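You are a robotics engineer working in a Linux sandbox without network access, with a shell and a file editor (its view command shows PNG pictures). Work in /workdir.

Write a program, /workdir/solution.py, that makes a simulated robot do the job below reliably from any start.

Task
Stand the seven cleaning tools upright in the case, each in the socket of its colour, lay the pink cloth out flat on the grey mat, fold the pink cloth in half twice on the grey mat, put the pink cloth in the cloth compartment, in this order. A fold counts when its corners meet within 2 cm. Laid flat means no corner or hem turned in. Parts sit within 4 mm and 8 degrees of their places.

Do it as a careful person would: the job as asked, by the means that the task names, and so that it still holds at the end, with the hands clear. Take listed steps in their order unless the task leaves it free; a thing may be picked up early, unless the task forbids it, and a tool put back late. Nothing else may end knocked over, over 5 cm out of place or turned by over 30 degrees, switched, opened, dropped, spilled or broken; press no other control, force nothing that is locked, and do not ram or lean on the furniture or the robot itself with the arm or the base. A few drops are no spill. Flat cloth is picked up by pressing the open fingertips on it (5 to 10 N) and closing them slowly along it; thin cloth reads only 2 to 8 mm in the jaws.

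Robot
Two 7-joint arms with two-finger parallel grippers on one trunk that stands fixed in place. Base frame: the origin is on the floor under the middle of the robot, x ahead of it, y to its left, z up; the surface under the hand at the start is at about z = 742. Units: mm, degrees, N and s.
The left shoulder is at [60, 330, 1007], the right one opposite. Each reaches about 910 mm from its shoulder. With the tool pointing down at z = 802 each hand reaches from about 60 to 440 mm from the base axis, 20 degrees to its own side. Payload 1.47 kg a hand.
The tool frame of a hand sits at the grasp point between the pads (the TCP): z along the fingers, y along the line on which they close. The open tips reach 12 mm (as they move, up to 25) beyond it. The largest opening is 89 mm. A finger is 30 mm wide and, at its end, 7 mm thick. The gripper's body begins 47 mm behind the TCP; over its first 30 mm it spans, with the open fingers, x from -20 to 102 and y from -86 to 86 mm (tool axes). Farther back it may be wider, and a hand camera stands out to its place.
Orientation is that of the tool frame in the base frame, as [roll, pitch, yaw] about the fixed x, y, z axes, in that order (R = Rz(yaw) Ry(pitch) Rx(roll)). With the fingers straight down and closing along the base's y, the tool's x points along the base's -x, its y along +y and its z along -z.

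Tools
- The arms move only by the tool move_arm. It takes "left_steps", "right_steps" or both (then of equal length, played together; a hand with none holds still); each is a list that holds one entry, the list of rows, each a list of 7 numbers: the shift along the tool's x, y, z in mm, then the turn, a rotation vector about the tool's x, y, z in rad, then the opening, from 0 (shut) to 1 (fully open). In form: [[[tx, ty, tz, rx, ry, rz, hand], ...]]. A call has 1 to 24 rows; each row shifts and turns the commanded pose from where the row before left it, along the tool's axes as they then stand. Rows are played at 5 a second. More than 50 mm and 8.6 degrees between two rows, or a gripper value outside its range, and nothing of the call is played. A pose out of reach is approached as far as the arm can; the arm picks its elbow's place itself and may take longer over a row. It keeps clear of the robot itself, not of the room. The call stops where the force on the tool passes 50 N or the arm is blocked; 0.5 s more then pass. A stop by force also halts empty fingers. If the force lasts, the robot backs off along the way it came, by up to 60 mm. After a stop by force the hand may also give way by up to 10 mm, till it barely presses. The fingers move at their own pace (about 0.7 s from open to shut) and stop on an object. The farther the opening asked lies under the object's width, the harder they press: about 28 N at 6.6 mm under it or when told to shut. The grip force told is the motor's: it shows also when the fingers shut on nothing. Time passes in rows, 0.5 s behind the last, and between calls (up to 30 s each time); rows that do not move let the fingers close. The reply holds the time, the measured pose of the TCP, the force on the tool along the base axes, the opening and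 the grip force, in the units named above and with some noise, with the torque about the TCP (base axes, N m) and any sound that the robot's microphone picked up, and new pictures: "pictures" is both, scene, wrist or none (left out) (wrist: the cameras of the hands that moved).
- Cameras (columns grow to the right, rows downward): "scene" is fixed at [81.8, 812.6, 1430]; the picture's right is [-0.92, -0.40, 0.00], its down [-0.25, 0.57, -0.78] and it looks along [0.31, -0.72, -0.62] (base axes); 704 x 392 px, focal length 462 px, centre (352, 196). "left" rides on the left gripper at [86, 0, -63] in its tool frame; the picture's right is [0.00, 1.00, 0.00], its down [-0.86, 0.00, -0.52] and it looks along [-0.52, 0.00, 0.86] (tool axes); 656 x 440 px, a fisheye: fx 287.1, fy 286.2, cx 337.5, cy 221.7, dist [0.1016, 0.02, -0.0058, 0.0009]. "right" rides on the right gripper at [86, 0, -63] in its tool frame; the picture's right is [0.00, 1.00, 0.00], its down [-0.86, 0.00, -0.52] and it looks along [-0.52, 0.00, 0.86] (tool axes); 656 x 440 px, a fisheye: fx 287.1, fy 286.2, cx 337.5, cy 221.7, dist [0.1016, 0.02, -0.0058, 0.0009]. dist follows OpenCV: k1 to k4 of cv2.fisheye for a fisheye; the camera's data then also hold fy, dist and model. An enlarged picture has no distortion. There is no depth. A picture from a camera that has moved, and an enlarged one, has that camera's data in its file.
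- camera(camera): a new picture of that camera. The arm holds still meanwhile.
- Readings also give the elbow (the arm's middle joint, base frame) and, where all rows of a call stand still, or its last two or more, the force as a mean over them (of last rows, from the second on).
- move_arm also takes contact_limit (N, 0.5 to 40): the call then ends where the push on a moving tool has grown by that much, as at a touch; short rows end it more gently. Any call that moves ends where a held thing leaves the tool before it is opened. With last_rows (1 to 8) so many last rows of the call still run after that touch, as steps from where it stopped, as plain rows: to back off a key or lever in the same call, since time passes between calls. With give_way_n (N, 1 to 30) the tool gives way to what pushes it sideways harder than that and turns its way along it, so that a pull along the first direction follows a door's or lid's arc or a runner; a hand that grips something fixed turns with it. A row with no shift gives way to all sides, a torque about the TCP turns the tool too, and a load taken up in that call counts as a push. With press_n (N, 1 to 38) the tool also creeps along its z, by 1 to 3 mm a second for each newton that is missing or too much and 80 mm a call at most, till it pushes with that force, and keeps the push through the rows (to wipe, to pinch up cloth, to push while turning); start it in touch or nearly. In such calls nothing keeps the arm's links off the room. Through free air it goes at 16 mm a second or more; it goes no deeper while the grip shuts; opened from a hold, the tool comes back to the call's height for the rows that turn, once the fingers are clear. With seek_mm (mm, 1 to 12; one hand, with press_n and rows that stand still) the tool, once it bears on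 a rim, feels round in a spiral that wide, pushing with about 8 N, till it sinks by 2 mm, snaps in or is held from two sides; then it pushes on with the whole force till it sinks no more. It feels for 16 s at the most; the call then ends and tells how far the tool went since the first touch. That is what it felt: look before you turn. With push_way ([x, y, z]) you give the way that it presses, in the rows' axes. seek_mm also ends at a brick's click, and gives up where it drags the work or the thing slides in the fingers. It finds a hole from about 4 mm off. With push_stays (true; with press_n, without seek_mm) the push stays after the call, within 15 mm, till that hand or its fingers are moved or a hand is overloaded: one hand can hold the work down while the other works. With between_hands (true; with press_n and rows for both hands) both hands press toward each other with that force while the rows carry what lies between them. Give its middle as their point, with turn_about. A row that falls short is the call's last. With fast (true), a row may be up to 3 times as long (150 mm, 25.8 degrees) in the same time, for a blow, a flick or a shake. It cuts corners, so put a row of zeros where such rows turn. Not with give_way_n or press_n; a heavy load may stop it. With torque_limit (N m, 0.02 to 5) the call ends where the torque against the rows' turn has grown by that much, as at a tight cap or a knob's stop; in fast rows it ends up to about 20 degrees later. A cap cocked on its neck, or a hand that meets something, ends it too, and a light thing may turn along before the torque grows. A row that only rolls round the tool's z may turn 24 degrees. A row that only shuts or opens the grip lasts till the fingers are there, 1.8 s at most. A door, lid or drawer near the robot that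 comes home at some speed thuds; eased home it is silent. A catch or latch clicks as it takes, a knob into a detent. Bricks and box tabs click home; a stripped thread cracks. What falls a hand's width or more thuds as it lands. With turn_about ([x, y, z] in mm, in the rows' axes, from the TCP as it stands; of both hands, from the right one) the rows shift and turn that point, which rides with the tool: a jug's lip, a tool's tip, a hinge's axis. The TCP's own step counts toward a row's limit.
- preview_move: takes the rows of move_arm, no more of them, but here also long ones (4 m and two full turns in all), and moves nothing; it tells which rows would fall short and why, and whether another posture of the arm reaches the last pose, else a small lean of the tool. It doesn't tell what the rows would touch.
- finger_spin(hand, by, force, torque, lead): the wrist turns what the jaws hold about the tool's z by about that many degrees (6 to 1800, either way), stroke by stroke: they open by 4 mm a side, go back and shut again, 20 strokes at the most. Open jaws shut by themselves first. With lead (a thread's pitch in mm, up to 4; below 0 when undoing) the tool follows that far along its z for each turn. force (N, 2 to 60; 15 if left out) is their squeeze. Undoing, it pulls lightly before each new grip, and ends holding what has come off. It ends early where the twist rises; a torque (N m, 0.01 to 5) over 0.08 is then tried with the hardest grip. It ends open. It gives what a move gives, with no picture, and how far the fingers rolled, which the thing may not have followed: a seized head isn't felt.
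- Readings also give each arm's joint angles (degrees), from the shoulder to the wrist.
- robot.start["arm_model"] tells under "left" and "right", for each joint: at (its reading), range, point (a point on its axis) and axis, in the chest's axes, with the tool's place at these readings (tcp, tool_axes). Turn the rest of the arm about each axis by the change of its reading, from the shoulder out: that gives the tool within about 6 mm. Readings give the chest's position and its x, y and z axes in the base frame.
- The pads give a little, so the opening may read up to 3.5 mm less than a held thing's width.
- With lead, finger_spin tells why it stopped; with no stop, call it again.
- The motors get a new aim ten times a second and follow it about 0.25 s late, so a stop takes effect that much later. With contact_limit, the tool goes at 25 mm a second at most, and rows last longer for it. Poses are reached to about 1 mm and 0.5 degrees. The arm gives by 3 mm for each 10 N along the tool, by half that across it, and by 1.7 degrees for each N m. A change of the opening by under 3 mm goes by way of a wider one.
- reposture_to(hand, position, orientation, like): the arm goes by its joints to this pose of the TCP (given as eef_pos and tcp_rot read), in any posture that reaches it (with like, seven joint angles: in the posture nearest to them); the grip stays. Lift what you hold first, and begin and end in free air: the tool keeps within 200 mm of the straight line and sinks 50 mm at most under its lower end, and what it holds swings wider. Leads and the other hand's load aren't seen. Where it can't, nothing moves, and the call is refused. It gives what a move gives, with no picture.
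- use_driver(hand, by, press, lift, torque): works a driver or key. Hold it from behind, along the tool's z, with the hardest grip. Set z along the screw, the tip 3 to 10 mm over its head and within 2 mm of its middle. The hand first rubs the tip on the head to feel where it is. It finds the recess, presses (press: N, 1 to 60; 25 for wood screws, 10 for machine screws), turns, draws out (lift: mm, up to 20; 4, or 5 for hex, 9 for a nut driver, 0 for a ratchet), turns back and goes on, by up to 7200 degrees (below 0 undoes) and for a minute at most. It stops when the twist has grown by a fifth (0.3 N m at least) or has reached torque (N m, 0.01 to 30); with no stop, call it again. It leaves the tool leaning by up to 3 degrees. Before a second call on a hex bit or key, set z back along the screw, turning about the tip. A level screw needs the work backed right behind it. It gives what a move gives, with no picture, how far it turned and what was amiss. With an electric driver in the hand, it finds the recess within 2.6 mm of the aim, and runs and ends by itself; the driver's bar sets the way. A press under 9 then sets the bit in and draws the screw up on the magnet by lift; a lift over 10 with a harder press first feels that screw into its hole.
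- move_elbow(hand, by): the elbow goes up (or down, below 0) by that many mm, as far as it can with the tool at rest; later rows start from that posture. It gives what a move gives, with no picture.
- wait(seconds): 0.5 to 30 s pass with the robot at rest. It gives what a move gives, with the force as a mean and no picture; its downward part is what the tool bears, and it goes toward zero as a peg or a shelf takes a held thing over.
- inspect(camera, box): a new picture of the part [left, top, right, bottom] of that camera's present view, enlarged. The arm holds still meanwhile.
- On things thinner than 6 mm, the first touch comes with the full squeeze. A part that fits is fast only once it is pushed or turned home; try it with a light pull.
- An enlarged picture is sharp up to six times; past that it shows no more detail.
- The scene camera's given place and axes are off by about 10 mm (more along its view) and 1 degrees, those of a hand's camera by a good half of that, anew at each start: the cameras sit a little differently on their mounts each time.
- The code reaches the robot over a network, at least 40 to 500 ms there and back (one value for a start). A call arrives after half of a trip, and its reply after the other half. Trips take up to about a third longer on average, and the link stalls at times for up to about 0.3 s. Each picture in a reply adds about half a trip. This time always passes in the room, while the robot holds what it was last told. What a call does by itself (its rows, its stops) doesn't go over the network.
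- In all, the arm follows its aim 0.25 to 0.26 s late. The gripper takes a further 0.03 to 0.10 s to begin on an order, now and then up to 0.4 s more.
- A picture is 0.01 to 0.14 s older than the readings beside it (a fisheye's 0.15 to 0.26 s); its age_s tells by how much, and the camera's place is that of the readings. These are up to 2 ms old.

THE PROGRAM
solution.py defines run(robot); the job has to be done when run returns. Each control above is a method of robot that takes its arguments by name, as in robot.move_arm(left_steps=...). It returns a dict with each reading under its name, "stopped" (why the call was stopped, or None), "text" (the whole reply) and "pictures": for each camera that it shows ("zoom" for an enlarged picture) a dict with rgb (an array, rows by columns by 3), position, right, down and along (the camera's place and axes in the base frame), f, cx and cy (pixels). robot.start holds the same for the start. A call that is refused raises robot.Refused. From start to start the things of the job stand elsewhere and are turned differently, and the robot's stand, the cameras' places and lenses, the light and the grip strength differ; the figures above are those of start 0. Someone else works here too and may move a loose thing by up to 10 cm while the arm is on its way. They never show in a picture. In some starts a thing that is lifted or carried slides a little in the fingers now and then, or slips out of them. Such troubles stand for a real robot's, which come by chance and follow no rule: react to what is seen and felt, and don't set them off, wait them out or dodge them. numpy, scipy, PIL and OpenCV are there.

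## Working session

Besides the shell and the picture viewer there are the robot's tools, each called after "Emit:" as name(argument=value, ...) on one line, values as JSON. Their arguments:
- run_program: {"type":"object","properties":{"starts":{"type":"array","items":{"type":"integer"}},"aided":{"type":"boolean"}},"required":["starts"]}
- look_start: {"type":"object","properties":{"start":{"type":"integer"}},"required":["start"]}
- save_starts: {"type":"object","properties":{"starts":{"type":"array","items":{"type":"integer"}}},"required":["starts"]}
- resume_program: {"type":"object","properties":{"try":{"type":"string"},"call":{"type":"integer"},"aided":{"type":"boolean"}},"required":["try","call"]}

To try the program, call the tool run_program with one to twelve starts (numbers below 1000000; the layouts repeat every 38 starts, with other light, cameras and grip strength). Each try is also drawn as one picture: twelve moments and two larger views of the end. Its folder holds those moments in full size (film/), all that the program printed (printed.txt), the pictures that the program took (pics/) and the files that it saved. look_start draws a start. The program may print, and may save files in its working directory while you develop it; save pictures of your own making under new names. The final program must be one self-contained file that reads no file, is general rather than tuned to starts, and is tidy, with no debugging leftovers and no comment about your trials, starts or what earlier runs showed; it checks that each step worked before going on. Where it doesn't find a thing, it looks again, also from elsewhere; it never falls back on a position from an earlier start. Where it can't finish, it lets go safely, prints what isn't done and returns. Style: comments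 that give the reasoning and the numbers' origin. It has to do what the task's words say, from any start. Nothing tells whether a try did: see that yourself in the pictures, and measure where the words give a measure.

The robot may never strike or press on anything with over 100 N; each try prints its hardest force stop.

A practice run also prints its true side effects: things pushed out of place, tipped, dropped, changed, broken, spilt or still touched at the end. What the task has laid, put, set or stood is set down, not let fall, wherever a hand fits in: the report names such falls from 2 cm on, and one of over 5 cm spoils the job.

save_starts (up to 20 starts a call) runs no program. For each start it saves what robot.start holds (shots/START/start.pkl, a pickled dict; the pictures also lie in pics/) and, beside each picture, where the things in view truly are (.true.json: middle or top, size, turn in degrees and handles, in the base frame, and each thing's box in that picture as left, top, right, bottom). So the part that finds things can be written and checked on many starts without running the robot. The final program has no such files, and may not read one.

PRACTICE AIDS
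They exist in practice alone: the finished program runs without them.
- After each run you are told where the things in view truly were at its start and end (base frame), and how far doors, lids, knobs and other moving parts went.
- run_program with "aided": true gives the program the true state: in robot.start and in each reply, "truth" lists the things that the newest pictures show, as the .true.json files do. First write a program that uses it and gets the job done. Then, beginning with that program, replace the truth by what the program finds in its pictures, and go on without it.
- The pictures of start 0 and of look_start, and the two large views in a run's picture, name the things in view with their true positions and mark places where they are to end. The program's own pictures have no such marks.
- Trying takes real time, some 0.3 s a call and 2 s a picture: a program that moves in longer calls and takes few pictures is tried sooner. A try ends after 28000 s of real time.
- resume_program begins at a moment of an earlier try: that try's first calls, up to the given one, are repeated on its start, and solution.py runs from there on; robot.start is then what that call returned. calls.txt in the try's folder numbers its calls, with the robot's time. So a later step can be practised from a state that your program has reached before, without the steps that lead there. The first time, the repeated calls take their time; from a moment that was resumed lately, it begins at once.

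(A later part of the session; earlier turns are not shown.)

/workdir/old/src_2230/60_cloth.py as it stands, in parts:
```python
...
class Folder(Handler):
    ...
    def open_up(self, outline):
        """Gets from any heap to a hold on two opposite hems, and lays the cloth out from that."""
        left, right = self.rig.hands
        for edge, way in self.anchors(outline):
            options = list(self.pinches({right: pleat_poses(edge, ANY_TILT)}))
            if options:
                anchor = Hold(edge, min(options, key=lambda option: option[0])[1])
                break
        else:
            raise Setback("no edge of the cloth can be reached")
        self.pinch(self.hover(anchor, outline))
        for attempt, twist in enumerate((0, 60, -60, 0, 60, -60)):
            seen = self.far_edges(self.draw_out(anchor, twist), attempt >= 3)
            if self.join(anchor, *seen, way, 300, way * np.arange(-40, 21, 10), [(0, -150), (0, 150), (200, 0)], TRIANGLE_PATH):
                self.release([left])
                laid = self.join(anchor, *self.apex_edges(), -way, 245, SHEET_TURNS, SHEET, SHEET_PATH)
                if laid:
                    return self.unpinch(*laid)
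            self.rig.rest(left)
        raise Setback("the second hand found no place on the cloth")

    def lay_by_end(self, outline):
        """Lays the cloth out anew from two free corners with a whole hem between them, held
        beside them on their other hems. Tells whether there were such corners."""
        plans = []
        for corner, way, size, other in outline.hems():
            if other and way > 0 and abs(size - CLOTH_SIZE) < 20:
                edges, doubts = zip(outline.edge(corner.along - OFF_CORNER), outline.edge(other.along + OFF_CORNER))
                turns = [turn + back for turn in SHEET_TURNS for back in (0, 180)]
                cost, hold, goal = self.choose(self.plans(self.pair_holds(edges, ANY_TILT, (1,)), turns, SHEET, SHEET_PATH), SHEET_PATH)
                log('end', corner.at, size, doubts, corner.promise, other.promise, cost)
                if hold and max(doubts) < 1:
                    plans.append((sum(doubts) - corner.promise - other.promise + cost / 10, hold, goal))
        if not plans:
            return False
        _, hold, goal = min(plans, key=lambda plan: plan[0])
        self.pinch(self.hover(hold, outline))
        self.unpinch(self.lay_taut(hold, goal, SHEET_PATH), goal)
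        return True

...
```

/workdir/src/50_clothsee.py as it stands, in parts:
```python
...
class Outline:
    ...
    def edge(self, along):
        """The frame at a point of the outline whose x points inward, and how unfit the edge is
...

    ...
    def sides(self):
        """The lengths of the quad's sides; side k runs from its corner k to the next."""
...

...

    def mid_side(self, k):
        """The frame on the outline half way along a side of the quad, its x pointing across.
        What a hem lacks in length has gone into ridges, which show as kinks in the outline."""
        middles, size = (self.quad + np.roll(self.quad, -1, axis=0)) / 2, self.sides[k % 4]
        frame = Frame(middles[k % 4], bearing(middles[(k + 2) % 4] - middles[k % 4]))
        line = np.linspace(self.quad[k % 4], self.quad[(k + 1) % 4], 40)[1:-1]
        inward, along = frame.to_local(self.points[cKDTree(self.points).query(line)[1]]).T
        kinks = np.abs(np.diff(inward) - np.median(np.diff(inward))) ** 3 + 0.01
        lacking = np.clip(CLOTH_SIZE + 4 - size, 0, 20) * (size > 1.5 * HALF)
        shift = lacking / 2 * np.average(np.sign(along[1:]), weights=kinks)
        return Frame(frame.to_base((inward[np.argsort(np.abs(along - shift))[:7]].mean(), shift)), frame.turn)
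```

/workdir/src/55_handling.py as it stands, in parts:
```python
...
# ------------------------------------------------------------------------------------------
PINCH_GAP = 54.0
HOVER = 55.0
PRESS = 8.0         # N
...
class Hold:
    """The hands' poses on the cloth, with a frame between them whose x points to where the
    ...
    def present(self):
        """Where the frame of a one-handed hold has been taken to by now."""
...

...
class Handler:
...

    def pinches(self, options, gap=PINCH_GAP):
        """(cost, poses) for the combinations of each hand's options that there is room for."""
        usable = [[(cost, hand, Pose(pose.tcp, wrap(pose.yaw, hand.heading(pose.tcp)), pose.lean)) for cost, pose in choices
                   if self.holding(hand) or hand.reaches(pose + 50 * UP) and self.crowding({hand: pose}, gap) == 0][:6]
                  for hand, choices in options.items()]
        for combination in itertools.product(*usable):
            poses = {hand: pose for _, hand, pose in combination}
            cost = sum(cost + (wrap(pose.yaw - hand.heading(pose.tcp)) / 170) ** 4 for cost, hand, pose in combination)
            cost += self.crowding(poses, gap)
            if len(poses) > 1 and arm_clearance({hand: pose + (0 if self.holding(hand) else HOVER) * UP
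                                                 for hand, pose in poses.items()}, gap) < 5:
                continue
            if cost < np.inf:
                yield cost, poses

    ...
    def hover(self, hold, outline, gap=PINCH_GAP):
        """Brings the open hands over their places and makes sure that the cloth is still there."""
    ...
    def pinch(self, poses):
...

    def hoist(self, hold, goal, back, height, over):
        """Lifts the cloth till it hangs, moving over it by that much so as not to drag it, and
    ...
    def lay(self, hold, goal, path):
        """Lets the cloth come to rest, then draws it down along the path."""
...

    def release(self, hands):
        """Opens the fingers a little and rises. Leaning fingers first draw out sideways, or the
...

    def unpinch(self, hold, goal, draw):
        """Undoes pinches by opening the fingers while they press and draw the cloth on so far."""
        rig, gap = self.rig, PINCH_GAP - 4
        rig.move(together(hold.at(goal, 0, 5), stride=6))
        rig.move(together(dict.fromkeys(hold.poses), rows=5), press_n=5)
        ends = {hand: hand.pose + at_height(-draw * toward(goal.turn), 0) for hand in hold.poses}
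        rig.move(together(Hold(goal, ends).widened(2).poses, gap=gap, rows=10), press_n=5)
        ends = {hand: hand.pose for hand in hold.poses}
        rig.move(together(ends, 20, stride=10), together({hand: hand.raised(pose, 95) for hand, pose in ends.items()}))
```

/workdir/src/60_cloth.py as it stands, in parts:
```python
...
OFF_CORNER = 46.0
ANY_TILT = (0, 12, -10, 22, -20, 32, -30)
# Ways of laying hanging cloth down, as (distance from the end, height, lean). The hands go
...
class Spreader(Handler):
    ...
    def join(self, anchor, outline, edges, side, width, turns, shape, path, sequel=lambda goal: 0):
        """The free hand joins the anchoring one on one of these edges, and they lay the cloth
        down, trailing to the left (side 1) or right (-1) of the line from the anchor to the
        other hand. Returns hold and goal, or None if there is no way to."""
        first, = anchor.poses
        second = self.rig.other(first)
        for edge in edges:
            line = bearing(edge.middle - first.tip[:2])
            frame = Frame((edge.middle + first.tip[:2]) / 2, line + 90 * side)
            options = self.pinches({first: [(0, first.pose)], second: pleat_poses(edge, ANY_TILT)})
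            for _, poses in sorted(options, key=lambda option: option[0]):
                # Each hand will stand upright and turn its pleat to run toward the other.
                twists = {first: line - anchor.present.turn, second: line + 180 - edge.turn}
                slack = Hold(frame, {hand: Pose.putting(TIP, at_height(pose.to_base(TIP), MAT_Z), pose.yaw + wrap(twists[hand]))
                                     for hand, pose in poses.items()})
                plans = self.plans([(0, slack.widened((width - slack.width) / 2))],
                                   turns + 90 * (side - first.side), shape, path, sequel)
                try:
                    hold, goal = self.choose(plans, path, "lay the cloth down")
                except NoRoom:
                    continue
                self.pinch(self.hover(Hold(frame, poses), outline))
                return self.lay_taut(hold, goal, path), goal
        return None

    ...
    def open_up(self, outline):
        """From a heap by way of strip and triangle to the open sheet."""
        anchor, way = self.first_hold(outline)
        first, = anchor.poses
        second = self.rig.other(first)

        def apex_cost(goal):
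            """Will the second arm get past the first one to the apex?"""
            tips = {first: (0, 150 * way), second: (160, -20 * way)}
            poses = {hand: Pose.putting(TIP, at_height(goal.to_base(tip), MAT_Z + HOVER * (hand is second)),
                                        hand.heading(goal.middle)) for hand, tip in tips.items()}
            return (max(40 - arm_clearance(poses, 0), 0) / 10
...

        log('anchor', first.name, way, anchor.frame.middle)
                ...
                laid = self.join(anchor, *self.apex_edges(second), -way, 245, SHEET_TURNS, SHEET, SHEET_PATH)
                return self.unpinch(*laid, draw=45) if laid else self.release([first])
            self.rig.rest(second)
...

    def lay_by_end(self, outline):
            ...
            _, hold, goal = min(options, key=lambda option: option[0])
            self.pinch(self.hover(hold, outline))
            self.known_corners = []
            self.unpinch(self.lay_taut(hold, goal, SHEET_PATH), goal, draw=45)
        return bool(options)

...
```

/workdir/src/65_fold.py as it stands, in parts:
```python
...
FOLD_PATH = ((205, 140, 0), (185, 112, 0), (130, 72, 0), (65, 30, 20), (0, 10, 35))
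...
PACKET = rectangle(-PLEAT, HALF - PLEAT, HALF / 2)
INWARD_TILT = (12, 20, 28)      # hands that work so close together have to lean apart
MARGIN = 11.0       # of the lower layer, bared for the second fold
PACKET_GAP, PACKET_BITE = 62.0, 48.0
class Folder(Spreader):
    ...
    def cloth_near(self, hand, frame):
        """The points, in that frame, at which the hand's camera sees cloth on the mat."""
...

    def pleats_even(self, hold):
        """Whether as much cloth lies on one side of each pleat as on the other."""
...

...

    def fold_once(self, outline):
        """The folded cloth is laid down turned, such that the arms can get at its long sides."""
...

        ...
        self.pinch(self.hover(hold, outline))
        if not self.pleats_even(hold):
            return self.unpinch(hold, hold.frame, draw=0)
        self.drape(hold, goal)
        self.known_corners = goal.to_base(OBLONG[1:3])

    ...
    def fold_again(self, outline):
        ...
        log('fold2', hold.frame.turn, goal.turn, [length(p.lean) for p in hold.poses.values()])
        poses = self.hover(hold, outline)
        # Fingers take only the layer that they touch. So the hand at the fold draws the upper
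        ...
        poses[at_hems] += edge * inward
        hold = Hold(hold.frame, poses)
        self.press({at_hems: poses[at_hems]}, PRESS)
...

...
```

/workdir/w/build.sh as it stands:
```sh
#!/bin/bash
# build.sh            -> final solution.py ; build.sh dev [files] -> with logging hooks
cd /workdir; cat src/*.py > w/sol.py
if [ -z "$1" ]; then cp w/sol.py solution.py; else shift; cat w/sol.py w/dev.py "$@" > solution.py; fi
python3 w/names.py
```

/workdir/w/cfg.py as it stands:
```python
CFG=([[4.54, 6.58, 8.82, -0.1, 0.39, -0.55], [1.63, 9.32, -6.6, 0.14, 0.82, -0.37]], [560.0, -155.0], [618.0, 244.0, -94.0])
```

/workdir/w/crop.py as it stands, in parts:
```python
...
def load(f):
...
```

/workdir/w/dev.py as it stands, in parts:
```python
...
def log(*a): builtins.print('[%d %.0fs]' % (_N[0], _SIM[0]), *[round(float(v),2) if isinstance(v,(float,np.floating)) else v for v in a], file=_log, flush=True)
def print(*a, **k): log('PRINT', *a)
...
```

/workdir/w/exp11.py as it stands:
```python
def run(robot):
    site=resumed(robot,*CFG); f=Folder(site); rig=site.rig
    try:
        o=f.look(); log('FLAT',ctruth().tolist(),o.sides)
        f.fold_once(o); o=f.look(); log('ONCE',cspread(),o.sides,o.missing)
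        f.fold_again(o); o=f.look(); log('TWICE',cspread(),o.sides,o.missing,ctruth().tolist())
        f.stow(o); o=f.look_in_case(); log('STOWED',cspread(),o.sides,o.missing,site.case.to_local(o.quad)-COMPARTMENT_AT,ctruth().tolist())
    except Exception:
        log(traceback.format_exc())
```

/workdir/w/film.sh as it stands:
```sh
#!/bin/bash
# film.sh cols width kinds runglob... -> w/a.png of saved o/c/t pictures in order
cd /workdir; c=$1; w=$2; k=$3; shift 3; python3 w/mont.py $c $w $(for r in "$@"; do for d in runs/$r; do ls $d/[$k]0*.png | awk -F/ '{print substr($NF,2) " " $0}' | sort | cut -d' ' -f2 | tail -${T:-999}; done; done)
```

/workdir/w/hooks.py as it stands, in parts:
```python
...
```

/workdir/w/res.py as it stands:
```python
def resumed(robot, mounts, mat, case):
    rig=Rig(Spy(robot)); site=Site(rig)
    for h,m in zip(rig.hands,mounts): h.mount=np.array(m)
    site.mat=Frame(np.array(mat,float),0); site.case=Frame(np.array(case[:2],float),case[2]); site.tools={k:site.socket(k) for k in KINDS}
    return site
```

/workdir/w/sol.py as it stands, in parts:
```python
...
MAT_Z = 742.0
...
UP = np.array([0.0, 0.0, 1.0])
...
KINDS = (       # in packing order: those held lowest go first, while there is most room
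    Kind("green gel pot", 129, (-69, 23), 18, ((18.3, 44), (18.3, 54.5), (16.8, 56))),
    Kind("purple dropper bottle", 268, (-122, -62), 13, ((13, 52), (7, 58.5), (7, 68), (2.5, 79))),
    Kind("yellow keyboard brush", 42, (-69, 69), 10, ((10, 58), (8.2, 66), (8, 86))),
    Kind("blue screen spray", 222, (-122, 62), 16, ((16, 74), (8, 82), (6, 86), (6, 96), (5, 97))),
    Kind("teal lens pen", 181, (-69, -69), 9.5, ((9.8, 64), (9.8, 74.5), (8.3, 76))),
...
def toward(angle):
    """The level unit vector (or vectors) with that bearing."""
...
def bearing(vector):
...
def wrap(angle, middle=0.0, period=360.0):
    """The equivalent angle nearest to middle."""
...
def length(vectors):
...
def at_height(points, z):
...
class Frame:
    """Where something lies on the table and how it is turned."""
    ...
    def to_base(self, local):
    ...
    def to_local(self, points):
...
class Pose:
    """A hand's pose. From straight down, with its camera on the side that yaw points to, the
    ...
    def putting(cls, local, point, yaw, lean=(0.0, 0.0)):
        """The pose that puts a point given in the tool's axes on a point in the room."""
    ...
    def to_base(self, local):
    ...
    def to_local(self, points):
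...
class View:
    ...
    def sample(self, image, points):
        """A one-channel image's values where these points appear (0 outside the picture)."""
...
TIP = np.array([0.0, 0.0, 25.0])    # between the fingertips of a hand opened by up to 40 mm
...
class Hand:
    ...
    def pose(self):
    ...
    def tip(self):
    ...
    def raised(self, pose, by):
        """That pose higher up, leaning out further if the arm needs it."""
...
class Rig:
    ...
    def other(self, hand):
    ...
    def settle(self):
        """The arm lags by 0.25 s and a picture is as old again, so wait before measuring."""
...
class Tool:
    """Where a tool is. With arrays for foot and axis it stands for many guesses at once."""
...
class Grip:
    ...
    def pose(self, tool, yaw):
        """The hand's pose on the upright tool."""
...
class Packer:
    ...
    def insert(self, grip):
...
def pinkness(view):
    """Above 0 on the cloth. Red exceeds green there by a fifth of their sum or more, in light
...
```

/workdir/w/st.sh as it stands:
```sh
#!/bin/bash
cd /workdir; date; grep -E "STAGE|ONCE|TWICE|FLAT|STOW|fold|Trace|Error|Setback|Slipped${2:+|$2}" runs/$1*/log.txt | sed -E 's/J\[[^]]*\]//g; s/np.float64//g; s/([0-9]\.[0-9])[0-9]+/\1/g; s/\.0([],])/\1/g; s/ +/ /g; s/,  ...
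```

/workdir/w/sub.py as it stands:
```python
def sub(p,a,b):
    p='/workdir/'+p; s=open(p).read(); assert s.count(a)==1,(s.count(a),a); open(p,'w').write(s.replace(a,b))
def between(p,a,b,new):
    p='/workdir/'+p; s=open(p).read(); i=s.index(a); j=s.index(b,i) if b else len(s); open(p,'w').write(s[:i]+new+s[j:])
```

Emit:
resume_program(try="034_start7", call=138, aided=true)

```text
start 7: the program ran to its end; ended at 302 s after 16 calls; force stops 0; side effects: kit cloth is still touched; picture: runs/047_start7/film.png
truly, at the start (base frame, mm): black kit case middle [618.0, 244.0, 755.0], turned -94.0 degrees; blue screen spray middle [405.0, 447.0, 788.0], turned 42.0 degrees; red air duster middle [441.0, 161.0, 792.0], turned -107.0 degrees; purple dropper bottle middle [427.0, 94.0, 779.0], turned -81.0 degrees; yellow keyboard brush middle [385.0, 283.0, 783.0], turned -88.0 degrees; green gel pot middle [462.0, 235.0, 768.0], turned 141.0 degrees; orange swab tube middle [383.0, 205.0, 782.0], turned 174.0 degrees; teal lens pen middle [472.0, 94.0, 778.0], turned 41.0 degrees; pink cloth middle [587.0, -113.0, 760.0], its own corners [[494.0, -69.0, 757.0], [564.0, -99.0, 743.0], [570.0, -166.0, 765.0], [652.0, -12.0, 743.0]], 32% lying open; grey mat top [560.0, -155.0, 742.0], turned -90.0 degrees; cloth compartment top [615.0, 189.0, 746.0], turned -94.0 degrees
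truly, at the end (base frame, mm): black kit case middle [618.0, 244.0, 755.0], turned -94.0 degrees; blue screen spray middle [405.0, 447.0, 788.0], turned 42.0 degrees; red air duster middle [441.0, 161.0, 792.0], turned -107.0 degrees; purple dropper bottle middle [427.0, 94.0, 779.0], turned -81.0 degrees; yellow keyboard brush middle [385.0, 283.0, 783.0], turned -88.0 degrees; green gel pot middle [462.0, 235.0, 768.0], turned 141.0 degrees; orange swab tube middle [383.0, 205.0, 782.0], turned 174.0 degrees; teal lens pen middle [472.0, 94.0, 778.0], turned 41.0 degrees; pink cloth middle [558.0, -144.0, 749.0], its own corners [[693.0, -266.0, 747.0], [660.0, 3.0, 752.0], [424.0, -18.0, 743.0], [456.0, -293.0, 743.0]], 88% lying open; grey mat top [560.0, -155.0, 742.0], turned -90.0 degrees; cloth compartment top [615.0, 189.0, 746.0], turned -94.0 degrees
```

```bash
cd /workdir; w/st.sh 047
```

```text
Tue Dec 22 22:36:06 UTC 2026
[11 292s] STAGE ((4,44,2,12),(-5,44,0,-12)) 8 0
[16 300s] STAGE lifted 2.3 [122.1 125.4] 2.6 [134.1 110.4]
```

```bash
cd /workdir/w; python3 - <<'E'
from sub import *
between('src/50_clothsee.py','    def mid_side(self, k):',None,'''    def mid_side(self, k):
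        """The frame on the outline half way along a side of the quad, its x pointing across."""
        middles = (self.quad + np.roll(self.quad, -1, axis=0)) / 2
        frame = Frame(middles[k % 4], bearing(middles[(k + 2) % 4] - middles[k % 4]))
        inward, along = frame.to_local(self.points).T
        near = (np.abs(along) < 28) & (inward < self.sides.min() / 2)
        return Frame(frame.to_base((inward[near].mean(), 0)), frame.turn)


''')
sub('src/55_handling.py','PINCH_GAP = 54.0\n','PINCH_GAP = 44.0    # from a narrower start, the pleat is too low to be held\nFOLD_GAP = 54.0\n')
sub('src/55_handling.py','def pinches(self, options, gap=PINCH_GAP):','def pinches(self, options, gap=FOLD_GAP):')
sub('src/55_handling.py','''    def unpinch(self, hold, goal, draw):
        """Undoes pinches by opening the fingers while they press and draw the cloth on so far."""
        rig, gap = self.rig, PINCH_GAP - 4
''','''    def unpinch(self, hold, goal, draw=45, gap=PINCH_GAP, rise=95):
        """Undoes pinches by opening the fingers while they press and draw the cloth on so far."""
        rig = self.rig
''')
sub('src/55_handling.py','hand.raised(pose, 95)','hand.raised(pose, rise)')
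sub('src/60_cloth.py','ANY_TILT = (0, 12, -10, 22, -20, 32, -30)','''# Standing on their corners, the fingers take the cloth along; standing flat, they often slide.
INWARD_TILT = (12, 20, 28)
ANY_TILT = (*INWARD_TILT, 0, -12, -22, -32)''')
sub('src/60_cloth.py','''                # Each hand will stand upright and turn its pleat to run toward the other.
                twists = {first: line - anchor.present.turn, second: line + 180 - edge.turn}
                slack = Hold(frame, {hand: Pose.putting(TIP, at_height(pose.to_base(TIP), MAT_Z), pose.yaw + wrap(twists[hand]))
''','''                # Each hand will turn its pleat to run toward the other.
                twists = {first: line - anchor.present.turn, second: line + 180 - edge.turn}
                slack = Hold(frame, {hand: Pose.putting(TIP, at_height(pose.to_base(TIP), MAT_Z), pose.yaw + wrap(twists[hand]),
                                                        INWARD_TILT[0] * toward(line + 180 * (hand is second)))
''')
sub('src/60_cloth.py','self.unpinch(*laid, draw=45)','self.unpinch(*laid)')
sub('src/60_cloth.py','SHEET_PATH), goal, draw=45)','SHEET_PATH), goal)')
sub('src/65_fold.py','INWARD_TILT = (12, 20, 28)      # hands that work so close together have to lean apart\n','')
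between('src/65_fold.py','    def pleats_even','    def fold_once','''    def off_middle(self, hand, hold):
        """The way from the hand's pleat to the middle of the edge that it holds."""
        pleat = Frame(hand.tip[:2], wrap(hold.frame.turn + 90, bearing(hold.frame.middle - hand.tip[:2]), 180))
        inward, along = self.cloth_near(hand, pleat).T
        along = along[(inward > -10) & (inward < 15)]
        return toward(pleat.turn + 90) * (along.max(initial=0) + along.min(initial=0)) / 2

    def drape(self, hold, goal):
        """Makes the fold, once the hands have pinched their pleats. A pleat that is off the
        middle would part the corners by twice as much, so it is undone and made again."""
        for _ in range(2):
            self.rig.settle()
            offsets = {hand: self.off_middle(hand, hold) for hand in hold.poses}
            log('even?', *offsets.values())
            if max(map(length, offsets.values())) < 7:
                break
            self.unpinch(hold, hold.frame, draw=0, gap=FOLD_GAP, rise=30)
            hold = replace(hold, poses={hand: pose + at_height(offsets[hand], 0) for hand, pose in hold.poses.items()})
            self.pinch(hold.poses)
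        self.hoist(hold, goal, *FOLD_PATH[0][:2], over=0)
        self.lay(hold, goal, FOLD_PATH)
        self.release(hold.poses)
        self.trail = goal.turn

''')
sub('src/65_fold.py','''        self.pinch(self.hover(hold, outline))
        if not self.pleats_even(hold):
            return self.unpinch(hold, hold.frame, draw=0)
''','''        self.pinch(self.hover(hold, outline, FOLD_GAP))
''')
sub('src/65_fold.py','''        if not self.pleats_even(hold):
            return self.unpinch(hold, hold.frame, draw=0)
''','')
sub('src/65_fold.py','poses = self.hover(hold, outline)','poses = self.hover(hold, outline, FOLD_GAP)')
sub('src/65_fold.py','hold = Hold(hold.frame, poses)','hold = replace(hold, poses=poses)')
E
cd ..; cat w/mkcfg.py; cat w/t4.py | head -30; cat src/35_site.py
```

```text
"""mkcfg.py RUN_startS -> w/cfg.py with the mounts, mat and case of that run (for resume experiments)"""
import sys,re; sys.path.insert(0,'/workdir/w'); from tab import truth
r=sys.argv[1]; T=truth(int(r.split('start')[1])%38); C=T['black kit case']
m=[eval(x) for x in re.findall(r'\] mount (\[[^]]*\])',open(f'/workdir/runs/{r}/log.txt').read())][:2]
open('/workdir/w/cfg.py','w').write('CFG=%r\n'%((m,T.get('grey mat',{'top':[660,-255]})['top'][:2],C['centre'][:2]+[C['yaw']]),))
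import sys,pickle,time,types; sys.path.insert(0,'/workdir/w')
from sol import *; from tab import truth
def fake(s):
    d=pickle.load(open(f'/workdir/shots/{s}/start.pkl','rb')); T=truth(s); rig=Rig(types.SimpleNamespace(start=d)); site=Site(rig)
    C=T['black kit case']; site.case=Frame(np.array(C['centre'][:2]),C['yaw']); site.mat=Frame(np.array(T.get('grey mat',{'top':[660,-255]})['top'][:2],float),0)
    site.tools={k:Tool(k,at_height(T[k.name]['centre'],T[k.name]['foot_top_z'][0]),UP) for k in KINDS if k.name in T}; return site
if __name__=='__main__':
  for s in range(38):
    site=fake(s); p=Packer(site); out=[]; t=time.time()
    for k in p.choose_order(list(site.tools)):
        try: g,r=p.choose_grip(site.tools[k]); out.append('%s-%s%d:%.0f'%(k.name[0],g.hand.name[0],g.tilt,r) if r<7 else '')
        except Setback: out.append('NONE')
        site.tools[k]=site.socket(k)
    print(s,*out,end='|')
# ------------------------------------------------------------------------------------------
# What stands where, and how much room a hand has among it
# ------------------------------------------------------------------------------------------
def finger_reach(gap):
    """How far the fingertips lie beyond the TCP; they swing back as they open."""
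    return float(np.interp(gap, [0, 15, 30, 45, 60, 75, 89], [24.3, 25.2, 24.9, 23.4, 21, 17.2, 12.3]))


def corner_drop(tilt):
    """How far a fingertip's corner lies under its middle when the hand is tilted edgeways."""
    return 15 * abs(np.sin(np.radians(tilt)))


@lru_cache
def hand_points(hand, gap):
    """Points on the outside of the hand, in the tool's axes, from boxes round its parts."""
    pad, end, knuckle = gap / 2, finger_reach(gap), 52 + 0.38 * gap
    finger = [(-15, 15, pad, pad + 7, end - 15, end), (-15, 15, pad, pad + 13, end - 52, end - 15),
              (-9, 9, pad, pad + 23, end - 52, end - 28), (-10, 10, pad, (pad + 23 + knuckle) / 2, end - 60, end - 45),
              (-10, 10, pad, knuckle, end - 85, end - 58)]
    boxes = [(box, 5) for box in finger] + [((a, b, -d, -c, e, f), 5) for a, b, c, d, e, f in finger]
    x, y, z = hand.camera_at
    boxes += [((-27, 27, -52, 52, -90, -47), 9), ((-56, 45, -50, 50, -290, -75), 20),
              ((x - 14, x + 28, y - 15, y + 15, z - 34, z + 10), 9), ((30, x, -6, 6, -115, z - 15), 12)]
    points = []
    for box, pitch in boxes:
        low, high = np.array(box[::2], float), np.array(box[1::2], float)
        lines = [np.linspace(a, b, int((b - a) / pitch) + 2) for a, b in zip(low, high)]
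        solid = np.stack(np.meshgrid(*lines), axis=-1).reshape(-1, 3)
        points.append(solid[np.any((solid == low) | (solid == high), axis=1)])
    return np.concatenate(points)


class Site:
    """The latest knowledge of the table."""

    def __init__(self, rig):
        self.rig = rig
        self.case = self.mat = None
        self.tools = {}

    def socket(self, kind):
        """The tool as it is to stand."""
        return Tool(kind, at_height(self.case.to_base(kind.socket), CASE_FLOOR), UP)

    def packed(self, kind):
        tool = self.tools.get(kind)
        return tool is not None and tool.upright and length(tool.foot - self.socket(kind).foot) < 4

    def on_table(self, points, margin=0.0):
        local = self.mat.to_local(points)
        return np.all((local > TABLE_FROM_MAT[0] + margin) & (local < TABLE_FROM_MAT[1] - margin), axis=-1)

    def ground(self, points):
        """The height of what a thing would rest on at these places."""
        def within(local, size):
            return np.all(np.abs(local) < size / 2, axis=-1)

        in_case = self.case.to_local(points)
        return np.select([within(in_case - COMPARTMENT_AT, COMPARTMENT_SIZE), within(in_case, CASE_SIZE),
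                          within(self.mat.to_local(points), MAT_SIZE)], [CASE_FLOOR, CASE_TOP, MAT_Z], TABLE_Z)

    def case_distance(self, points):
        local = self.case.to_local(points)
        hollow = np.abs(local - COMPARTMENT_AT).max(axis=1) - COMPARTMENT_SIZE / 2
        solid = outside(*(np.abs(local) - CASE_SIZE / 2).T, points[:, 2] - CASE_TOP)
        return np.maximum(solid, np.minimum(-hollow, points[:, 2] - CASE_FLOOR))

    def fixed_clearance(self, points):
        """The least distance of these points from the table, the wall and the case."""
        wall = TABLE_FROM_MAT[1, 0] - self.mat.to_local(points)[:, 0].max()
        return min(points[:, 2].min() - TABLE_Z, wall, self.case_distance(points).min())

    def tool_clearance(self, points, ignore=None):
        return min((tool.distance(points).min() for tool in self.tools.values() if tool.kind is not ignore),
                   default=np.inf)

    def clearance(self, points):
        return min(self.fixed_clearance(points), self.tool_clearance(points))

    def travel(self, hand, goal, gap=None, load=()):
        """Up, across and down, high enough to pass everything by 15 mm, also with the points
        of a load. The way across curves round the shoulder, where the arm can't go."""
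        start = hand.pose
        points = np.concatenate([hand_points(hand, max(hand.gap, gap or 0)), start.to_local(np.reshape(load, (-1, 3)))])
        for height in min(start.tcp[2], goal.tcp[2]) + np.arange(0, 190, 10):
            ends = [[hand.heading(pose.tcp), length((pose.tcp - hand.shoulder)[:2]), max(pose.tcp[2], height),
                     wrap(pose.yaw, hand.heading(pose.tcp)), *pose.lean] for pose in (start, goal)]
            path = [Pose(at_height(hand.shoulder[:2] + radius * toward(heading), z), yaw, np.array(lean))
                    for heading, radius, z, yaw, *lean in np.linspace(*ends, 31)]
            if all(self.clearance(pose.to_base(points)) > 15 for pose in path):
                break
        self.rig.move(hand.to(path[0], stride=25))
        self.rig.move(*(hand.to(pose, gap) for pose in path[10::10]), hand.to(goal, stride=30))

    def look_down(self, hand, place, distance=400, slant=0):
        self.rig.move(hand.to(hand.view_pose(at_height(place, TABLE_Z), distance, slant), OPEN))
        self.rig.settle()
        return hand.look()

    def search(self, hand, spot, name):
        """Looks at the table from one place after another on this hand's side."""
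        for x, y in ((540, 220), (680, 300), (440, 150), (600, 60), (600, 450)):
            view = self.look_down(hand, (x, 80 + y * hand.side))
            found = spot(view)
            if found:
                return found
        raise Setback(f"the {name} was not found")

    def balance_white(self, hand):
        """The table round the case is neutral, so its colour is that of the light and camera."""
        view = hand.look()
        points = at_height(self.case.middle + 230 * toward(np.arange(0, 360, 2)), TABLE_Z)
        colours = np.stack([view.sample(channel, points) for channel in cv2.split(view.picture["rgb"])], axis=1)
        colours = colours[view.shows(points) & (colours.max(axis=1) < 250)].astype(float)
        if len(colours) > 10:
            light = colours[colours.min(axis=1) >= np.median(colours.min(axis=1))]
            hand.white = np.clip(np.median(light / light.mean(axis=1, keepdims=True), axis=0), 0.85, 1.15)

    def calibrate(self, hand, views, doubt):
        """The given camera poses are off by more than the sockets' play. Seen from several
        sides and distances, the rings fix both the camera's true mount and the case."""
        sightings = []
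        for distance, slant, twist in views:
            field = socket_field(self.case)
            self.rig.move(hand.to(hand.view_pose(field.mean(axis=0), distance, slant, twist, above=8)))
            self.rig.settle()
            if not sightings:
                self.balance_white(hand)
            view = hand.look_closely(field)
            rings = ring_middles(view, self.case)
            if len(rings) >= 3:
                sightings.append((view.picture, list(rings), view.project(at_height(list(rings.values()), CASE_TOP))))
        if len(sightings) < len(views) - 1:
            raise Setback("the rings were not seen well enough to calibrate")
        mount, case, errors = fit_mount(sightings, self.case, doubt)
        if errors.max() > 2:
            raise Setback("the views of the rings disagree")
        hand.mount = mount
        return case

    def survey(self):
        rig, left, right = self.rig, self.rig.left, self.rig.right
        rig.rest(right)
        rig.rest(left)
        self.case = self.search(left, spot_case, "case")
        self.case = self.calibrate(left, ((380, 0, 0), (280, 0, 90), (220, -20, 0), (280, 0, -90), (330, 20, -20)), 30)
        rig.rest(left)
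        self.calibrate(right, ((440, 15, 0), (400, 15, 70), (340, 0, 0), (400, 15, -70)), 1)
        self.mat = self.search(right, spot_mat, "mat")
        rig.rest(right)

    def follow_case(self, view):
        """Updates the case from the rings in a picture; tells whether they were about there."""
        rings = ring_middles(view, self.case)
        while rings:
            local, seen = np.array([kind.socket for kind in rings], float), np.array(list(rings.values()))
            # One or two rings can only confirm the case's place and trim it a little.
            shift = np.clip((seen - self.case.to_base(local)).mean(axis=0), -3, 3)
            case = fit_frame(local, seen) if len(rings) > 2 else Frame(self.case.middle + shift, self.case.turn)
            errors = length(case.to_base(local) - seen)
            if errors.max() < 0.8:
                packed = [kind for kind in KINDS if self.packed(kind)]
                self.case = case
                self.tools.update({kind: self.socket(kind) for kind in packed})
                return True
            del rings[list(rings)[np.argmax(errors)]]
        return False

    def spot_tool(self, kind, views, least=0.35):
        """The tool as it best explains these pictures: packed, standing or lying. Or None."""
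        matches = [colour_match(view.rgb, kind) for view in views]

        def best_two(scores):
            """A true place looks right from two sides, even if it is hidden from others."""
            return np.tensordot([0.4, 0.6], np.sort(scores, axis=0)[-2:], 1)

        def rated(foot, axis, lowest=0.0):
            foot, axis = (array.reshape(-1, 3) for array in np.broadcast_arrays(foot, axis))
            if not len(foot):
                return 0, None
            scores = best_two([Tool(kind, foot, axis).likeness(*seen, lowest) for seen in zip(views, matches)])
            return scores.max(), Tool(kind, foot[np.argmax(scores)], axis[np.argmax(scores)])

        def coloured(points):
            return points[best_two([view.sample(match, points) for view, match in zip(views, matches)]) > 0.5]

        places = level_grid(self.mat.to_base(TABLE_FROM_MAT.mean(axis=0)), 480, 0, 3.0).reshape(-1, 3)
        places = places[self.on_table(places, -30)]
        places[:, 2] = self.ground(places)
        level = at_height(toward(np.arange(0, 360, 12)), 0)
        low = 0.35 * kind.body      # under the label's white letters
        packed = rated(self.socket(kind).foot + level_grid(np.zeros(2), 2, 0, 2.0), UP, CASE_TOP - CASE_FLOOR)
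        standing = rated(coloured(places + low * UP) - low * UP, UP)
        lying = rated(coloured(places + kind.radius * UP)[:, None] - low * level, level)
        # The more freedom a guess has, the better it has to fit.
        score, tool = max((1.5 * packed[0], self.socket(kind)), standing, (lying[0] - 0.1, lying[1]),
                          key=lambda entry: entry[0])
        return tool if score > least else None

    def find_tools(self):
        """Looks the table over until all the tools are found, from more places if need be."""
        hand, views = self.rig.left, []
        self.rig.rest(self.rig.right)
        self.rig.rest(hand)
        for places in (((-20, 580), (-90, 430), (-20, 280), (-90, 130)), ((60, -40), (160, 250), (160, 500))):
            views += [self.look_down(hand, self.mat.to_base(place), slant=-12) for place in places]
            if not self.follow_case(min(views, key=lambda view: length(view.position[:2] - self.case.middle))):
                self.case = self.search(hand, spot_case, "case")
            found = {kind: self.spot_tool(kind, views) for kind in KINDS}
            self.tools = {kind: tool for kind, tool in found.items() if tool}
            if all(found.values()):
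                return

    def check_neighbours(self, view, tool):
        """Makes sure that no other tool has been put near this one since the table was seen."""
        for kind, known in self.tools.items():
            if kind is not tool.kind and not self.packed(kind) and length(known.foot - tool.foot) < 220:
                seen = self.spot_tool(kind, [view, view], 0.7)
                if seen and seen.upright and length(seen.foot - known.foot) > 20 and refit_tool(view, seen):
                    raise Setback(f"the {kind.name} has been moved")
```

```bash
cd /workdir; python3 - <<'E'
p='w/res.py'; s=open(p).read()
s=s.replace("    return site","    rig.robot.camera(camera='scene'); site.tools.update({k:Tool(k,at_height(TRUTH[k.name]['centre'],TRUTH[k.name]['foot_top_z'][0]),UP) for k in KINDS if k.name in TRUTH})\n    return site")
open(p,'w').write(s)
E
w/build.sh dev w/cfg.py w/res.py w/hooks.py w/exp11.py; cd w; sed -i 's/pleats_even=lambda[^;]*;/off_middle=lambda h,o:np.zeros(2);/' t9.py; grep -n "even\|off_middle" t9.py
```

```text
7:    f.off_middle=lambda h,o:np.zeros(2); f.edge_under=lambda *a: 2.
```

Emit:
resume_program(try="034_start7", call=138, aided=true)

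```text
start 7: the program ran to its end; ended at 530 s after 133 calls; force stops 0; side effects: none; picture: runs/048_start7/film.png
truly, at the start (base frame, mm): black kit case middle [618.0, 244.0, 755.0], turned -94.0 degrees; blue screen spray middle [405.0, 447.0, 788.0], turned 42.0 degrees; red air duster middle [441.0, 161.0, 792.0], turned -107.0 degrees; purple dropper bottle middle [427.0, 94.0, 779.0], turned -81.0 degrees; yellow keyboard brush middle [385.0, 283.0, 783.0], turned -88.0 degrees; green gel pot middle [462.0, 235.0, 768.0], turned 141.0 degrees; orange swab tube middle [383.0, 205.0, 782.0], turned 174.0 degrees; teal lens pen middle [472.0, 94.0, 778.0], turned 41.0 degrees; pink cloth middle [587.0, -113.0, 760.0], its own corners [[494.0, -69.0, 757.0], [564.0, -99.0, 743.0], [570.0, -166.0, 765.0], [652.0, -12.0, 743.0]], 32% lying open; grey mat top [560.0, -155.0, 742.0], turned -90.0 degrees; cloth compartment top [615.0, 189.0, 746.0], turned -94.0 degrees
truly, at the end (base frame, mm): black kit case middle [618.0, 244.0, 755.0], turned -94.0 degrees; blue screen spray middle [405.0, 447.0, 788.0], turned 42.0 degrees; red air duster middle [441.0, 161.0, 792.0], turned -107.0 degrees; purple dropper bottle middle [427.0, 94.0, 779.0], turned -81.0 degrees; yellow keyboard brush middle [385.0, 283.0, 783.0], turned -88.0 degrees; green gel pot middle [462.0, 235.0, 768.0], turned 141.0 degrees; orange swab tube middle [383.0, 205.0, 782.0], turned 174.0 degrees; teal lens pen middle [472.0, 94.0, 778.0], turned 41.0 degrees; pink cloth middle [614.0, 190.0, 751.0], its own corners [[548.0, 112.0, 748.0], [543.0, 135.0, 749.0], [559.0, 133.0, 753.0], [542.0, 138.0, 747.0]], 26% lying open; grey mat top [560.0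, -155.0, 742.0], turned -90.0 degrees; cloth compartment top [615.0, 189.0, 746.0], turned -94.0 degrees
truly, parts that move: light switch rocker turns from -7 (shut) to 7 (open) degrees: 7 at the start, 7 to 7 on the way, 7 at the end
```

```bash
cd /workdir; w/st.sh 048 'even|bare|edge|pinched|stow'; w/film.sh 5 360 ospe '048*'
```

```text
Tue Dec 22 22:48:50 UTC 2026
[8 279s] FLAT [[705,-263,747],[678,5,752],[416,-18,743],[432,-292,743]] [275.2 272.5 266.6 275.2]
[8 279s] fold1 184.2 240.0 [(12.0),(12.0)]
[21 315s] pinched l 2.4 corner [-27.1 -101.1 12.5]
[23 317s] pinched r 2.3 corner [22.4 -106.6 19.5]
[26 319s] even? [-8.7 -0.6] [-5.3 -0.4]
[37 347s] pinched r 3.6 corner [30.4 -91.5 19.5]
[39 349s] pinched l 3.2 corner [-22.7 -97.7 16.4]
[42 351s] even? [-6.8 -0.5] [0.4 0. ]
[46 358s] STAGE hang [11,27] top 162.0 r[101 270 277 106] l[269 111 114 270] [[602,-355,43],[372,-217,31],[361,-221,29],[587,-377,38]]
[49 367s] STAGE laid [8,16] top 37.0 r[96 273 281 108] l[273 109 113 270] [[657,-266,1],[411,-141,1],[403,-139,1],[643,-274,1]]
[58 384s] ONCE ([7,16],[1,1,1,1]) [134.7 278. 128.8 286.6] [9.1 0.3 0.6 6.5]
[58 384s] fold2 -209.9 -180.0 [(12.0),(20.0)]
[69 408s] edge 0.0 [[21,-142],[7,133],[8,139],[6,-135]]
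[72 411s] edge 7.0 [[21,-142],[8,132],[13,137],[11,-133]]
[72 411s] bare 0.0 7.0
[75 415s] edge 10.5 [[20,-143],[9,132],[19,136],[12,-133]]
[75 415s] bare 7.0 3.5
[78 418s] edge 11.5 [[20,-142],[11,130],[20,134],[12,-131]]
[78 418s] bare 10.5 1.0
[85 438s] pinched l 4.0 corner [-75.9 -117.4 43.2]
[87 440s] pinched r 4.1 corner [21.1 -102.3 22.1]
[90 442s] even? [5.9 -3.4] [0.7 -0.4]
[94 450s] STAGE hang [5,13,17,17,21,21] top 157.0 l[163 158 149 147] r[129 126 122 112] [[371,-176,12],[371,-172,15],[365,-161,19],[382,-170,29]]
[98 460s] STAGE laid [8,15,19,19,23,24] top 34.0 l[165 159 147 150] r[127 125 120 108] [[454,-176,1],[455,-168,3],[460,-154,6],[473,-174,1]]
[107 478s] TWICE ([8,14,18,18,22,24],[1,3,5,1]) [147. 130.4 144.4 147.6] [4.3 6.8 10.5 2.1] [[455,-176,743],[456,-168,745],[460,-154,747],[473,-174,743]]
[107 478s] stow 176.5 -184.0 [(0.0)]
[119 502s] pinched l 6.7 corner [66.9 83. 23.4]
[125 513s] STAGE hang [21,22,28,32,36,41] top 173.0 l[134 123 109 139] [[493,121,44],[475,148,43],[470,142,63],[490,144,27]]
[128 520s] STAGE laid [4,16,19,22,23,26] top 30.0 l[134 127 114 128] [[555,112,6],[551,134,7],[567,132,11],[549,138,5]]
[133 529s] STOWED ([3,16,18,23,24,26],[6,7,11,5]) [137.1 130.6 140.9 154.3] [7.3 4. 8.9 4.3] [[84. -64.7]
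```

View /workdir/w/a.png

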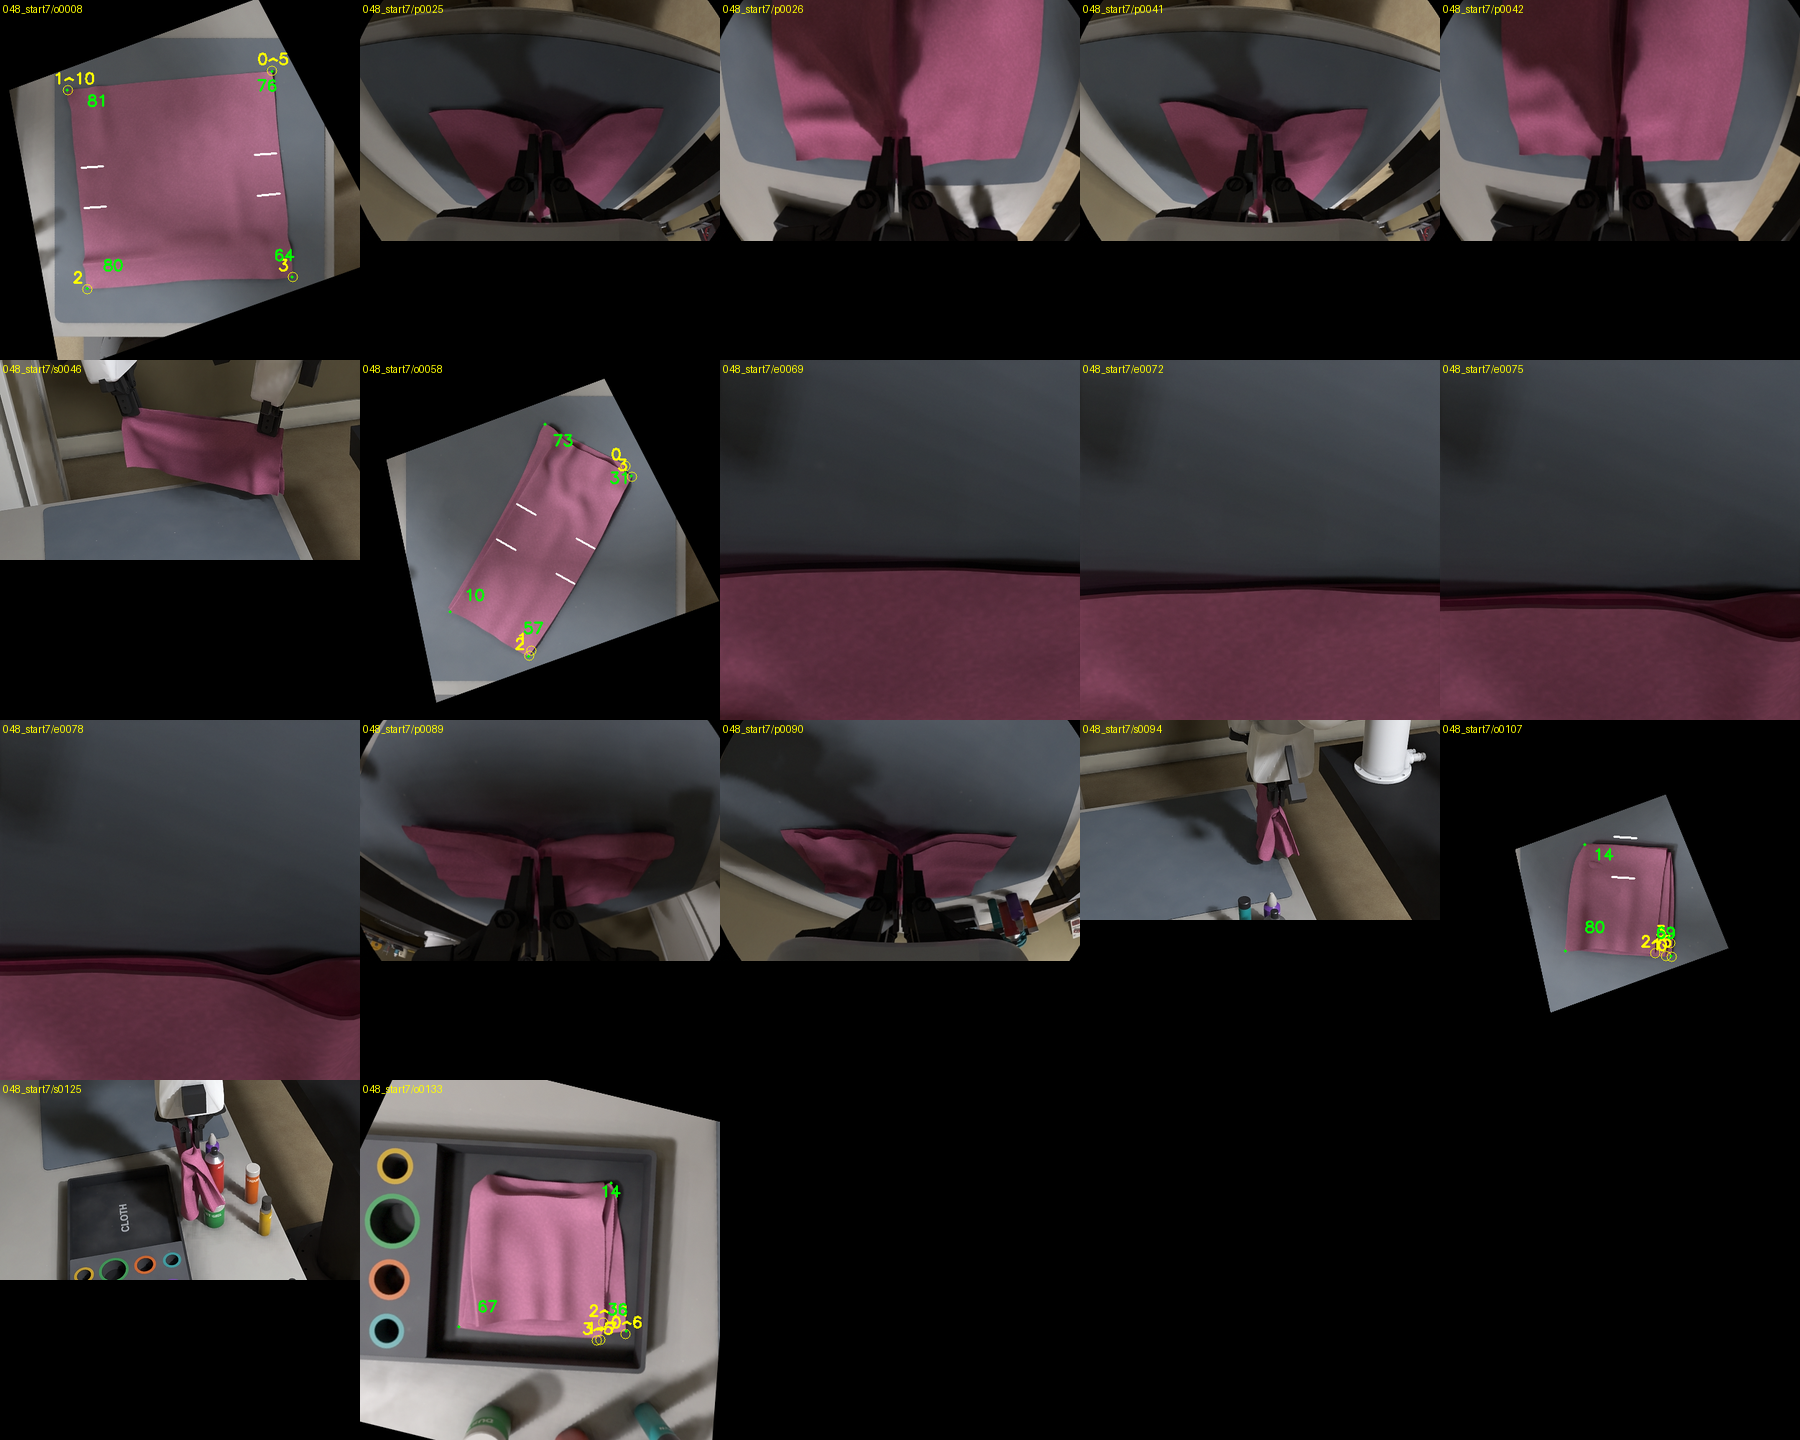

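```bash
cd /workdir; cd w; cat > t11.py <<'E'
import sys,glob; sys.path.insert(0,'/workdir/w')
from crop import *
np.set_printoptions(precision=0,suppress=True)
for f in [f for r in sys.argv[1:] for f in sorted(glob.glob('/workdir/runs/%s*/p0*.pkl'%r))]:
    v,d=load(f); C=d['truth']; tip=d['tip']; yaw=d['yaw']; mid=C.mean(0)
    if np.ptp(C[:,:2],axis=0).min()<200 and length(mid-tip)<70: mid=np.array([555,-150,0])
    fr=Frame(tip[:2],wrap(yaw,bearing(mid-tip),180))
    out=[]
    for a in (5,20,35,50,65,80):
        y=np.arange(-170,170,.5); g=at_height(fr.to_base(np.c_[y*0+a,y]),MAT_Z+2); y=y[v.sample(pinkness(v),g)>0]; out.append('%d/%d'%(y.min()+y.max(),np.ptp(y)) if len(y) else '-')
    T=fr.to_local(C); T=T[T[:,0]<200]
    print(f[-20:-4],*out,'true',(2*T[:,1].mean()).round(),T[:,1].round())
E
python3 t11.py 035 036 037 048
```

```text
035_start7/p0024 -18/247 -18/245 -18/244 -16/245 -14/245 -13/246 true -29.0 [ 104. -133.]
035_start7/p0025 3/247 7/249 8/248 9/247 8/248 8/248 true 1.0 [-119.  120.]
035_start7/p0079 1/244 -4/248 -10/255 -11/259 -8/257 5/243 true -9.0 [ 123. -139. -121.  118.]
035_start7/p0080 -35/213 -4/245 -5/245 12/261 11/258 9/255 true 6.0 [-124.  137.  119. -119.]
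036_start7/p0015 104/169 -1/278 0/280 -1/276 -2/276 -3/274 true -3.0 [-139.  136.]
036_start7/p0026 9/219 6/219 6/221 5/223 5/225 5/226 true 1.0 [ 104. -102.]
036_start7/p0027 -1/241 2/242 5/244 3/240 1/240 0/238 true 0.0 [-120.  120.]
036_start7/p0061 -29/254 17/298 5/283 2/281 0/279 1/279 true -2.0 [-133.  131.  138. -140.]
036_start7/p0072 3/267 6/258 6/252 1/250 0/241 5/233 true 5.0 [ 105. -102. -127.  135.]
036_start7/p0073 11/245 -2/235 -1/242 0/251 -4/254 -4/260 true -5.0 [-105.  102.  128. -135.]
037_start7/p0024 2/247 8/249 7/248 10/248 9/248 9/248 true -0.0 [-119.  119.]
037_start7/p0025 -23/245 -16/247 -18/244 -17/244 -16/245 -15/246 true -28.0 [ 104. -132.]
048_start7/p0025 16/233 17/234 17/234 15/235 13/236 14/234 true 11.0 [-107.  117.]
048_start7/p0026 -11/231 -11/232 -13/232 -12/233 -12/234 -12/234 true -19.0 [ 101. -120.]
048_start7/p0041 11/202 14/205 13/207 11/209 11/209 10/210 true 10.0 [-92. 101.]
048_start7/p0042 -1/206 0/210 -2/209 -3/210 -4/211 -4/210 true -5.0 [  98. -102.]
048_start7/p0089 23/250 7/240 3/238 -1/242 0/240 1/242 true -8.0 [ 119. -118. -117.  102.]
048_start7/p0090 -3/242 2/241 2/240 3/241 5/244 -2/239 true 7.0 [-119.  118.  117. -102.]
```

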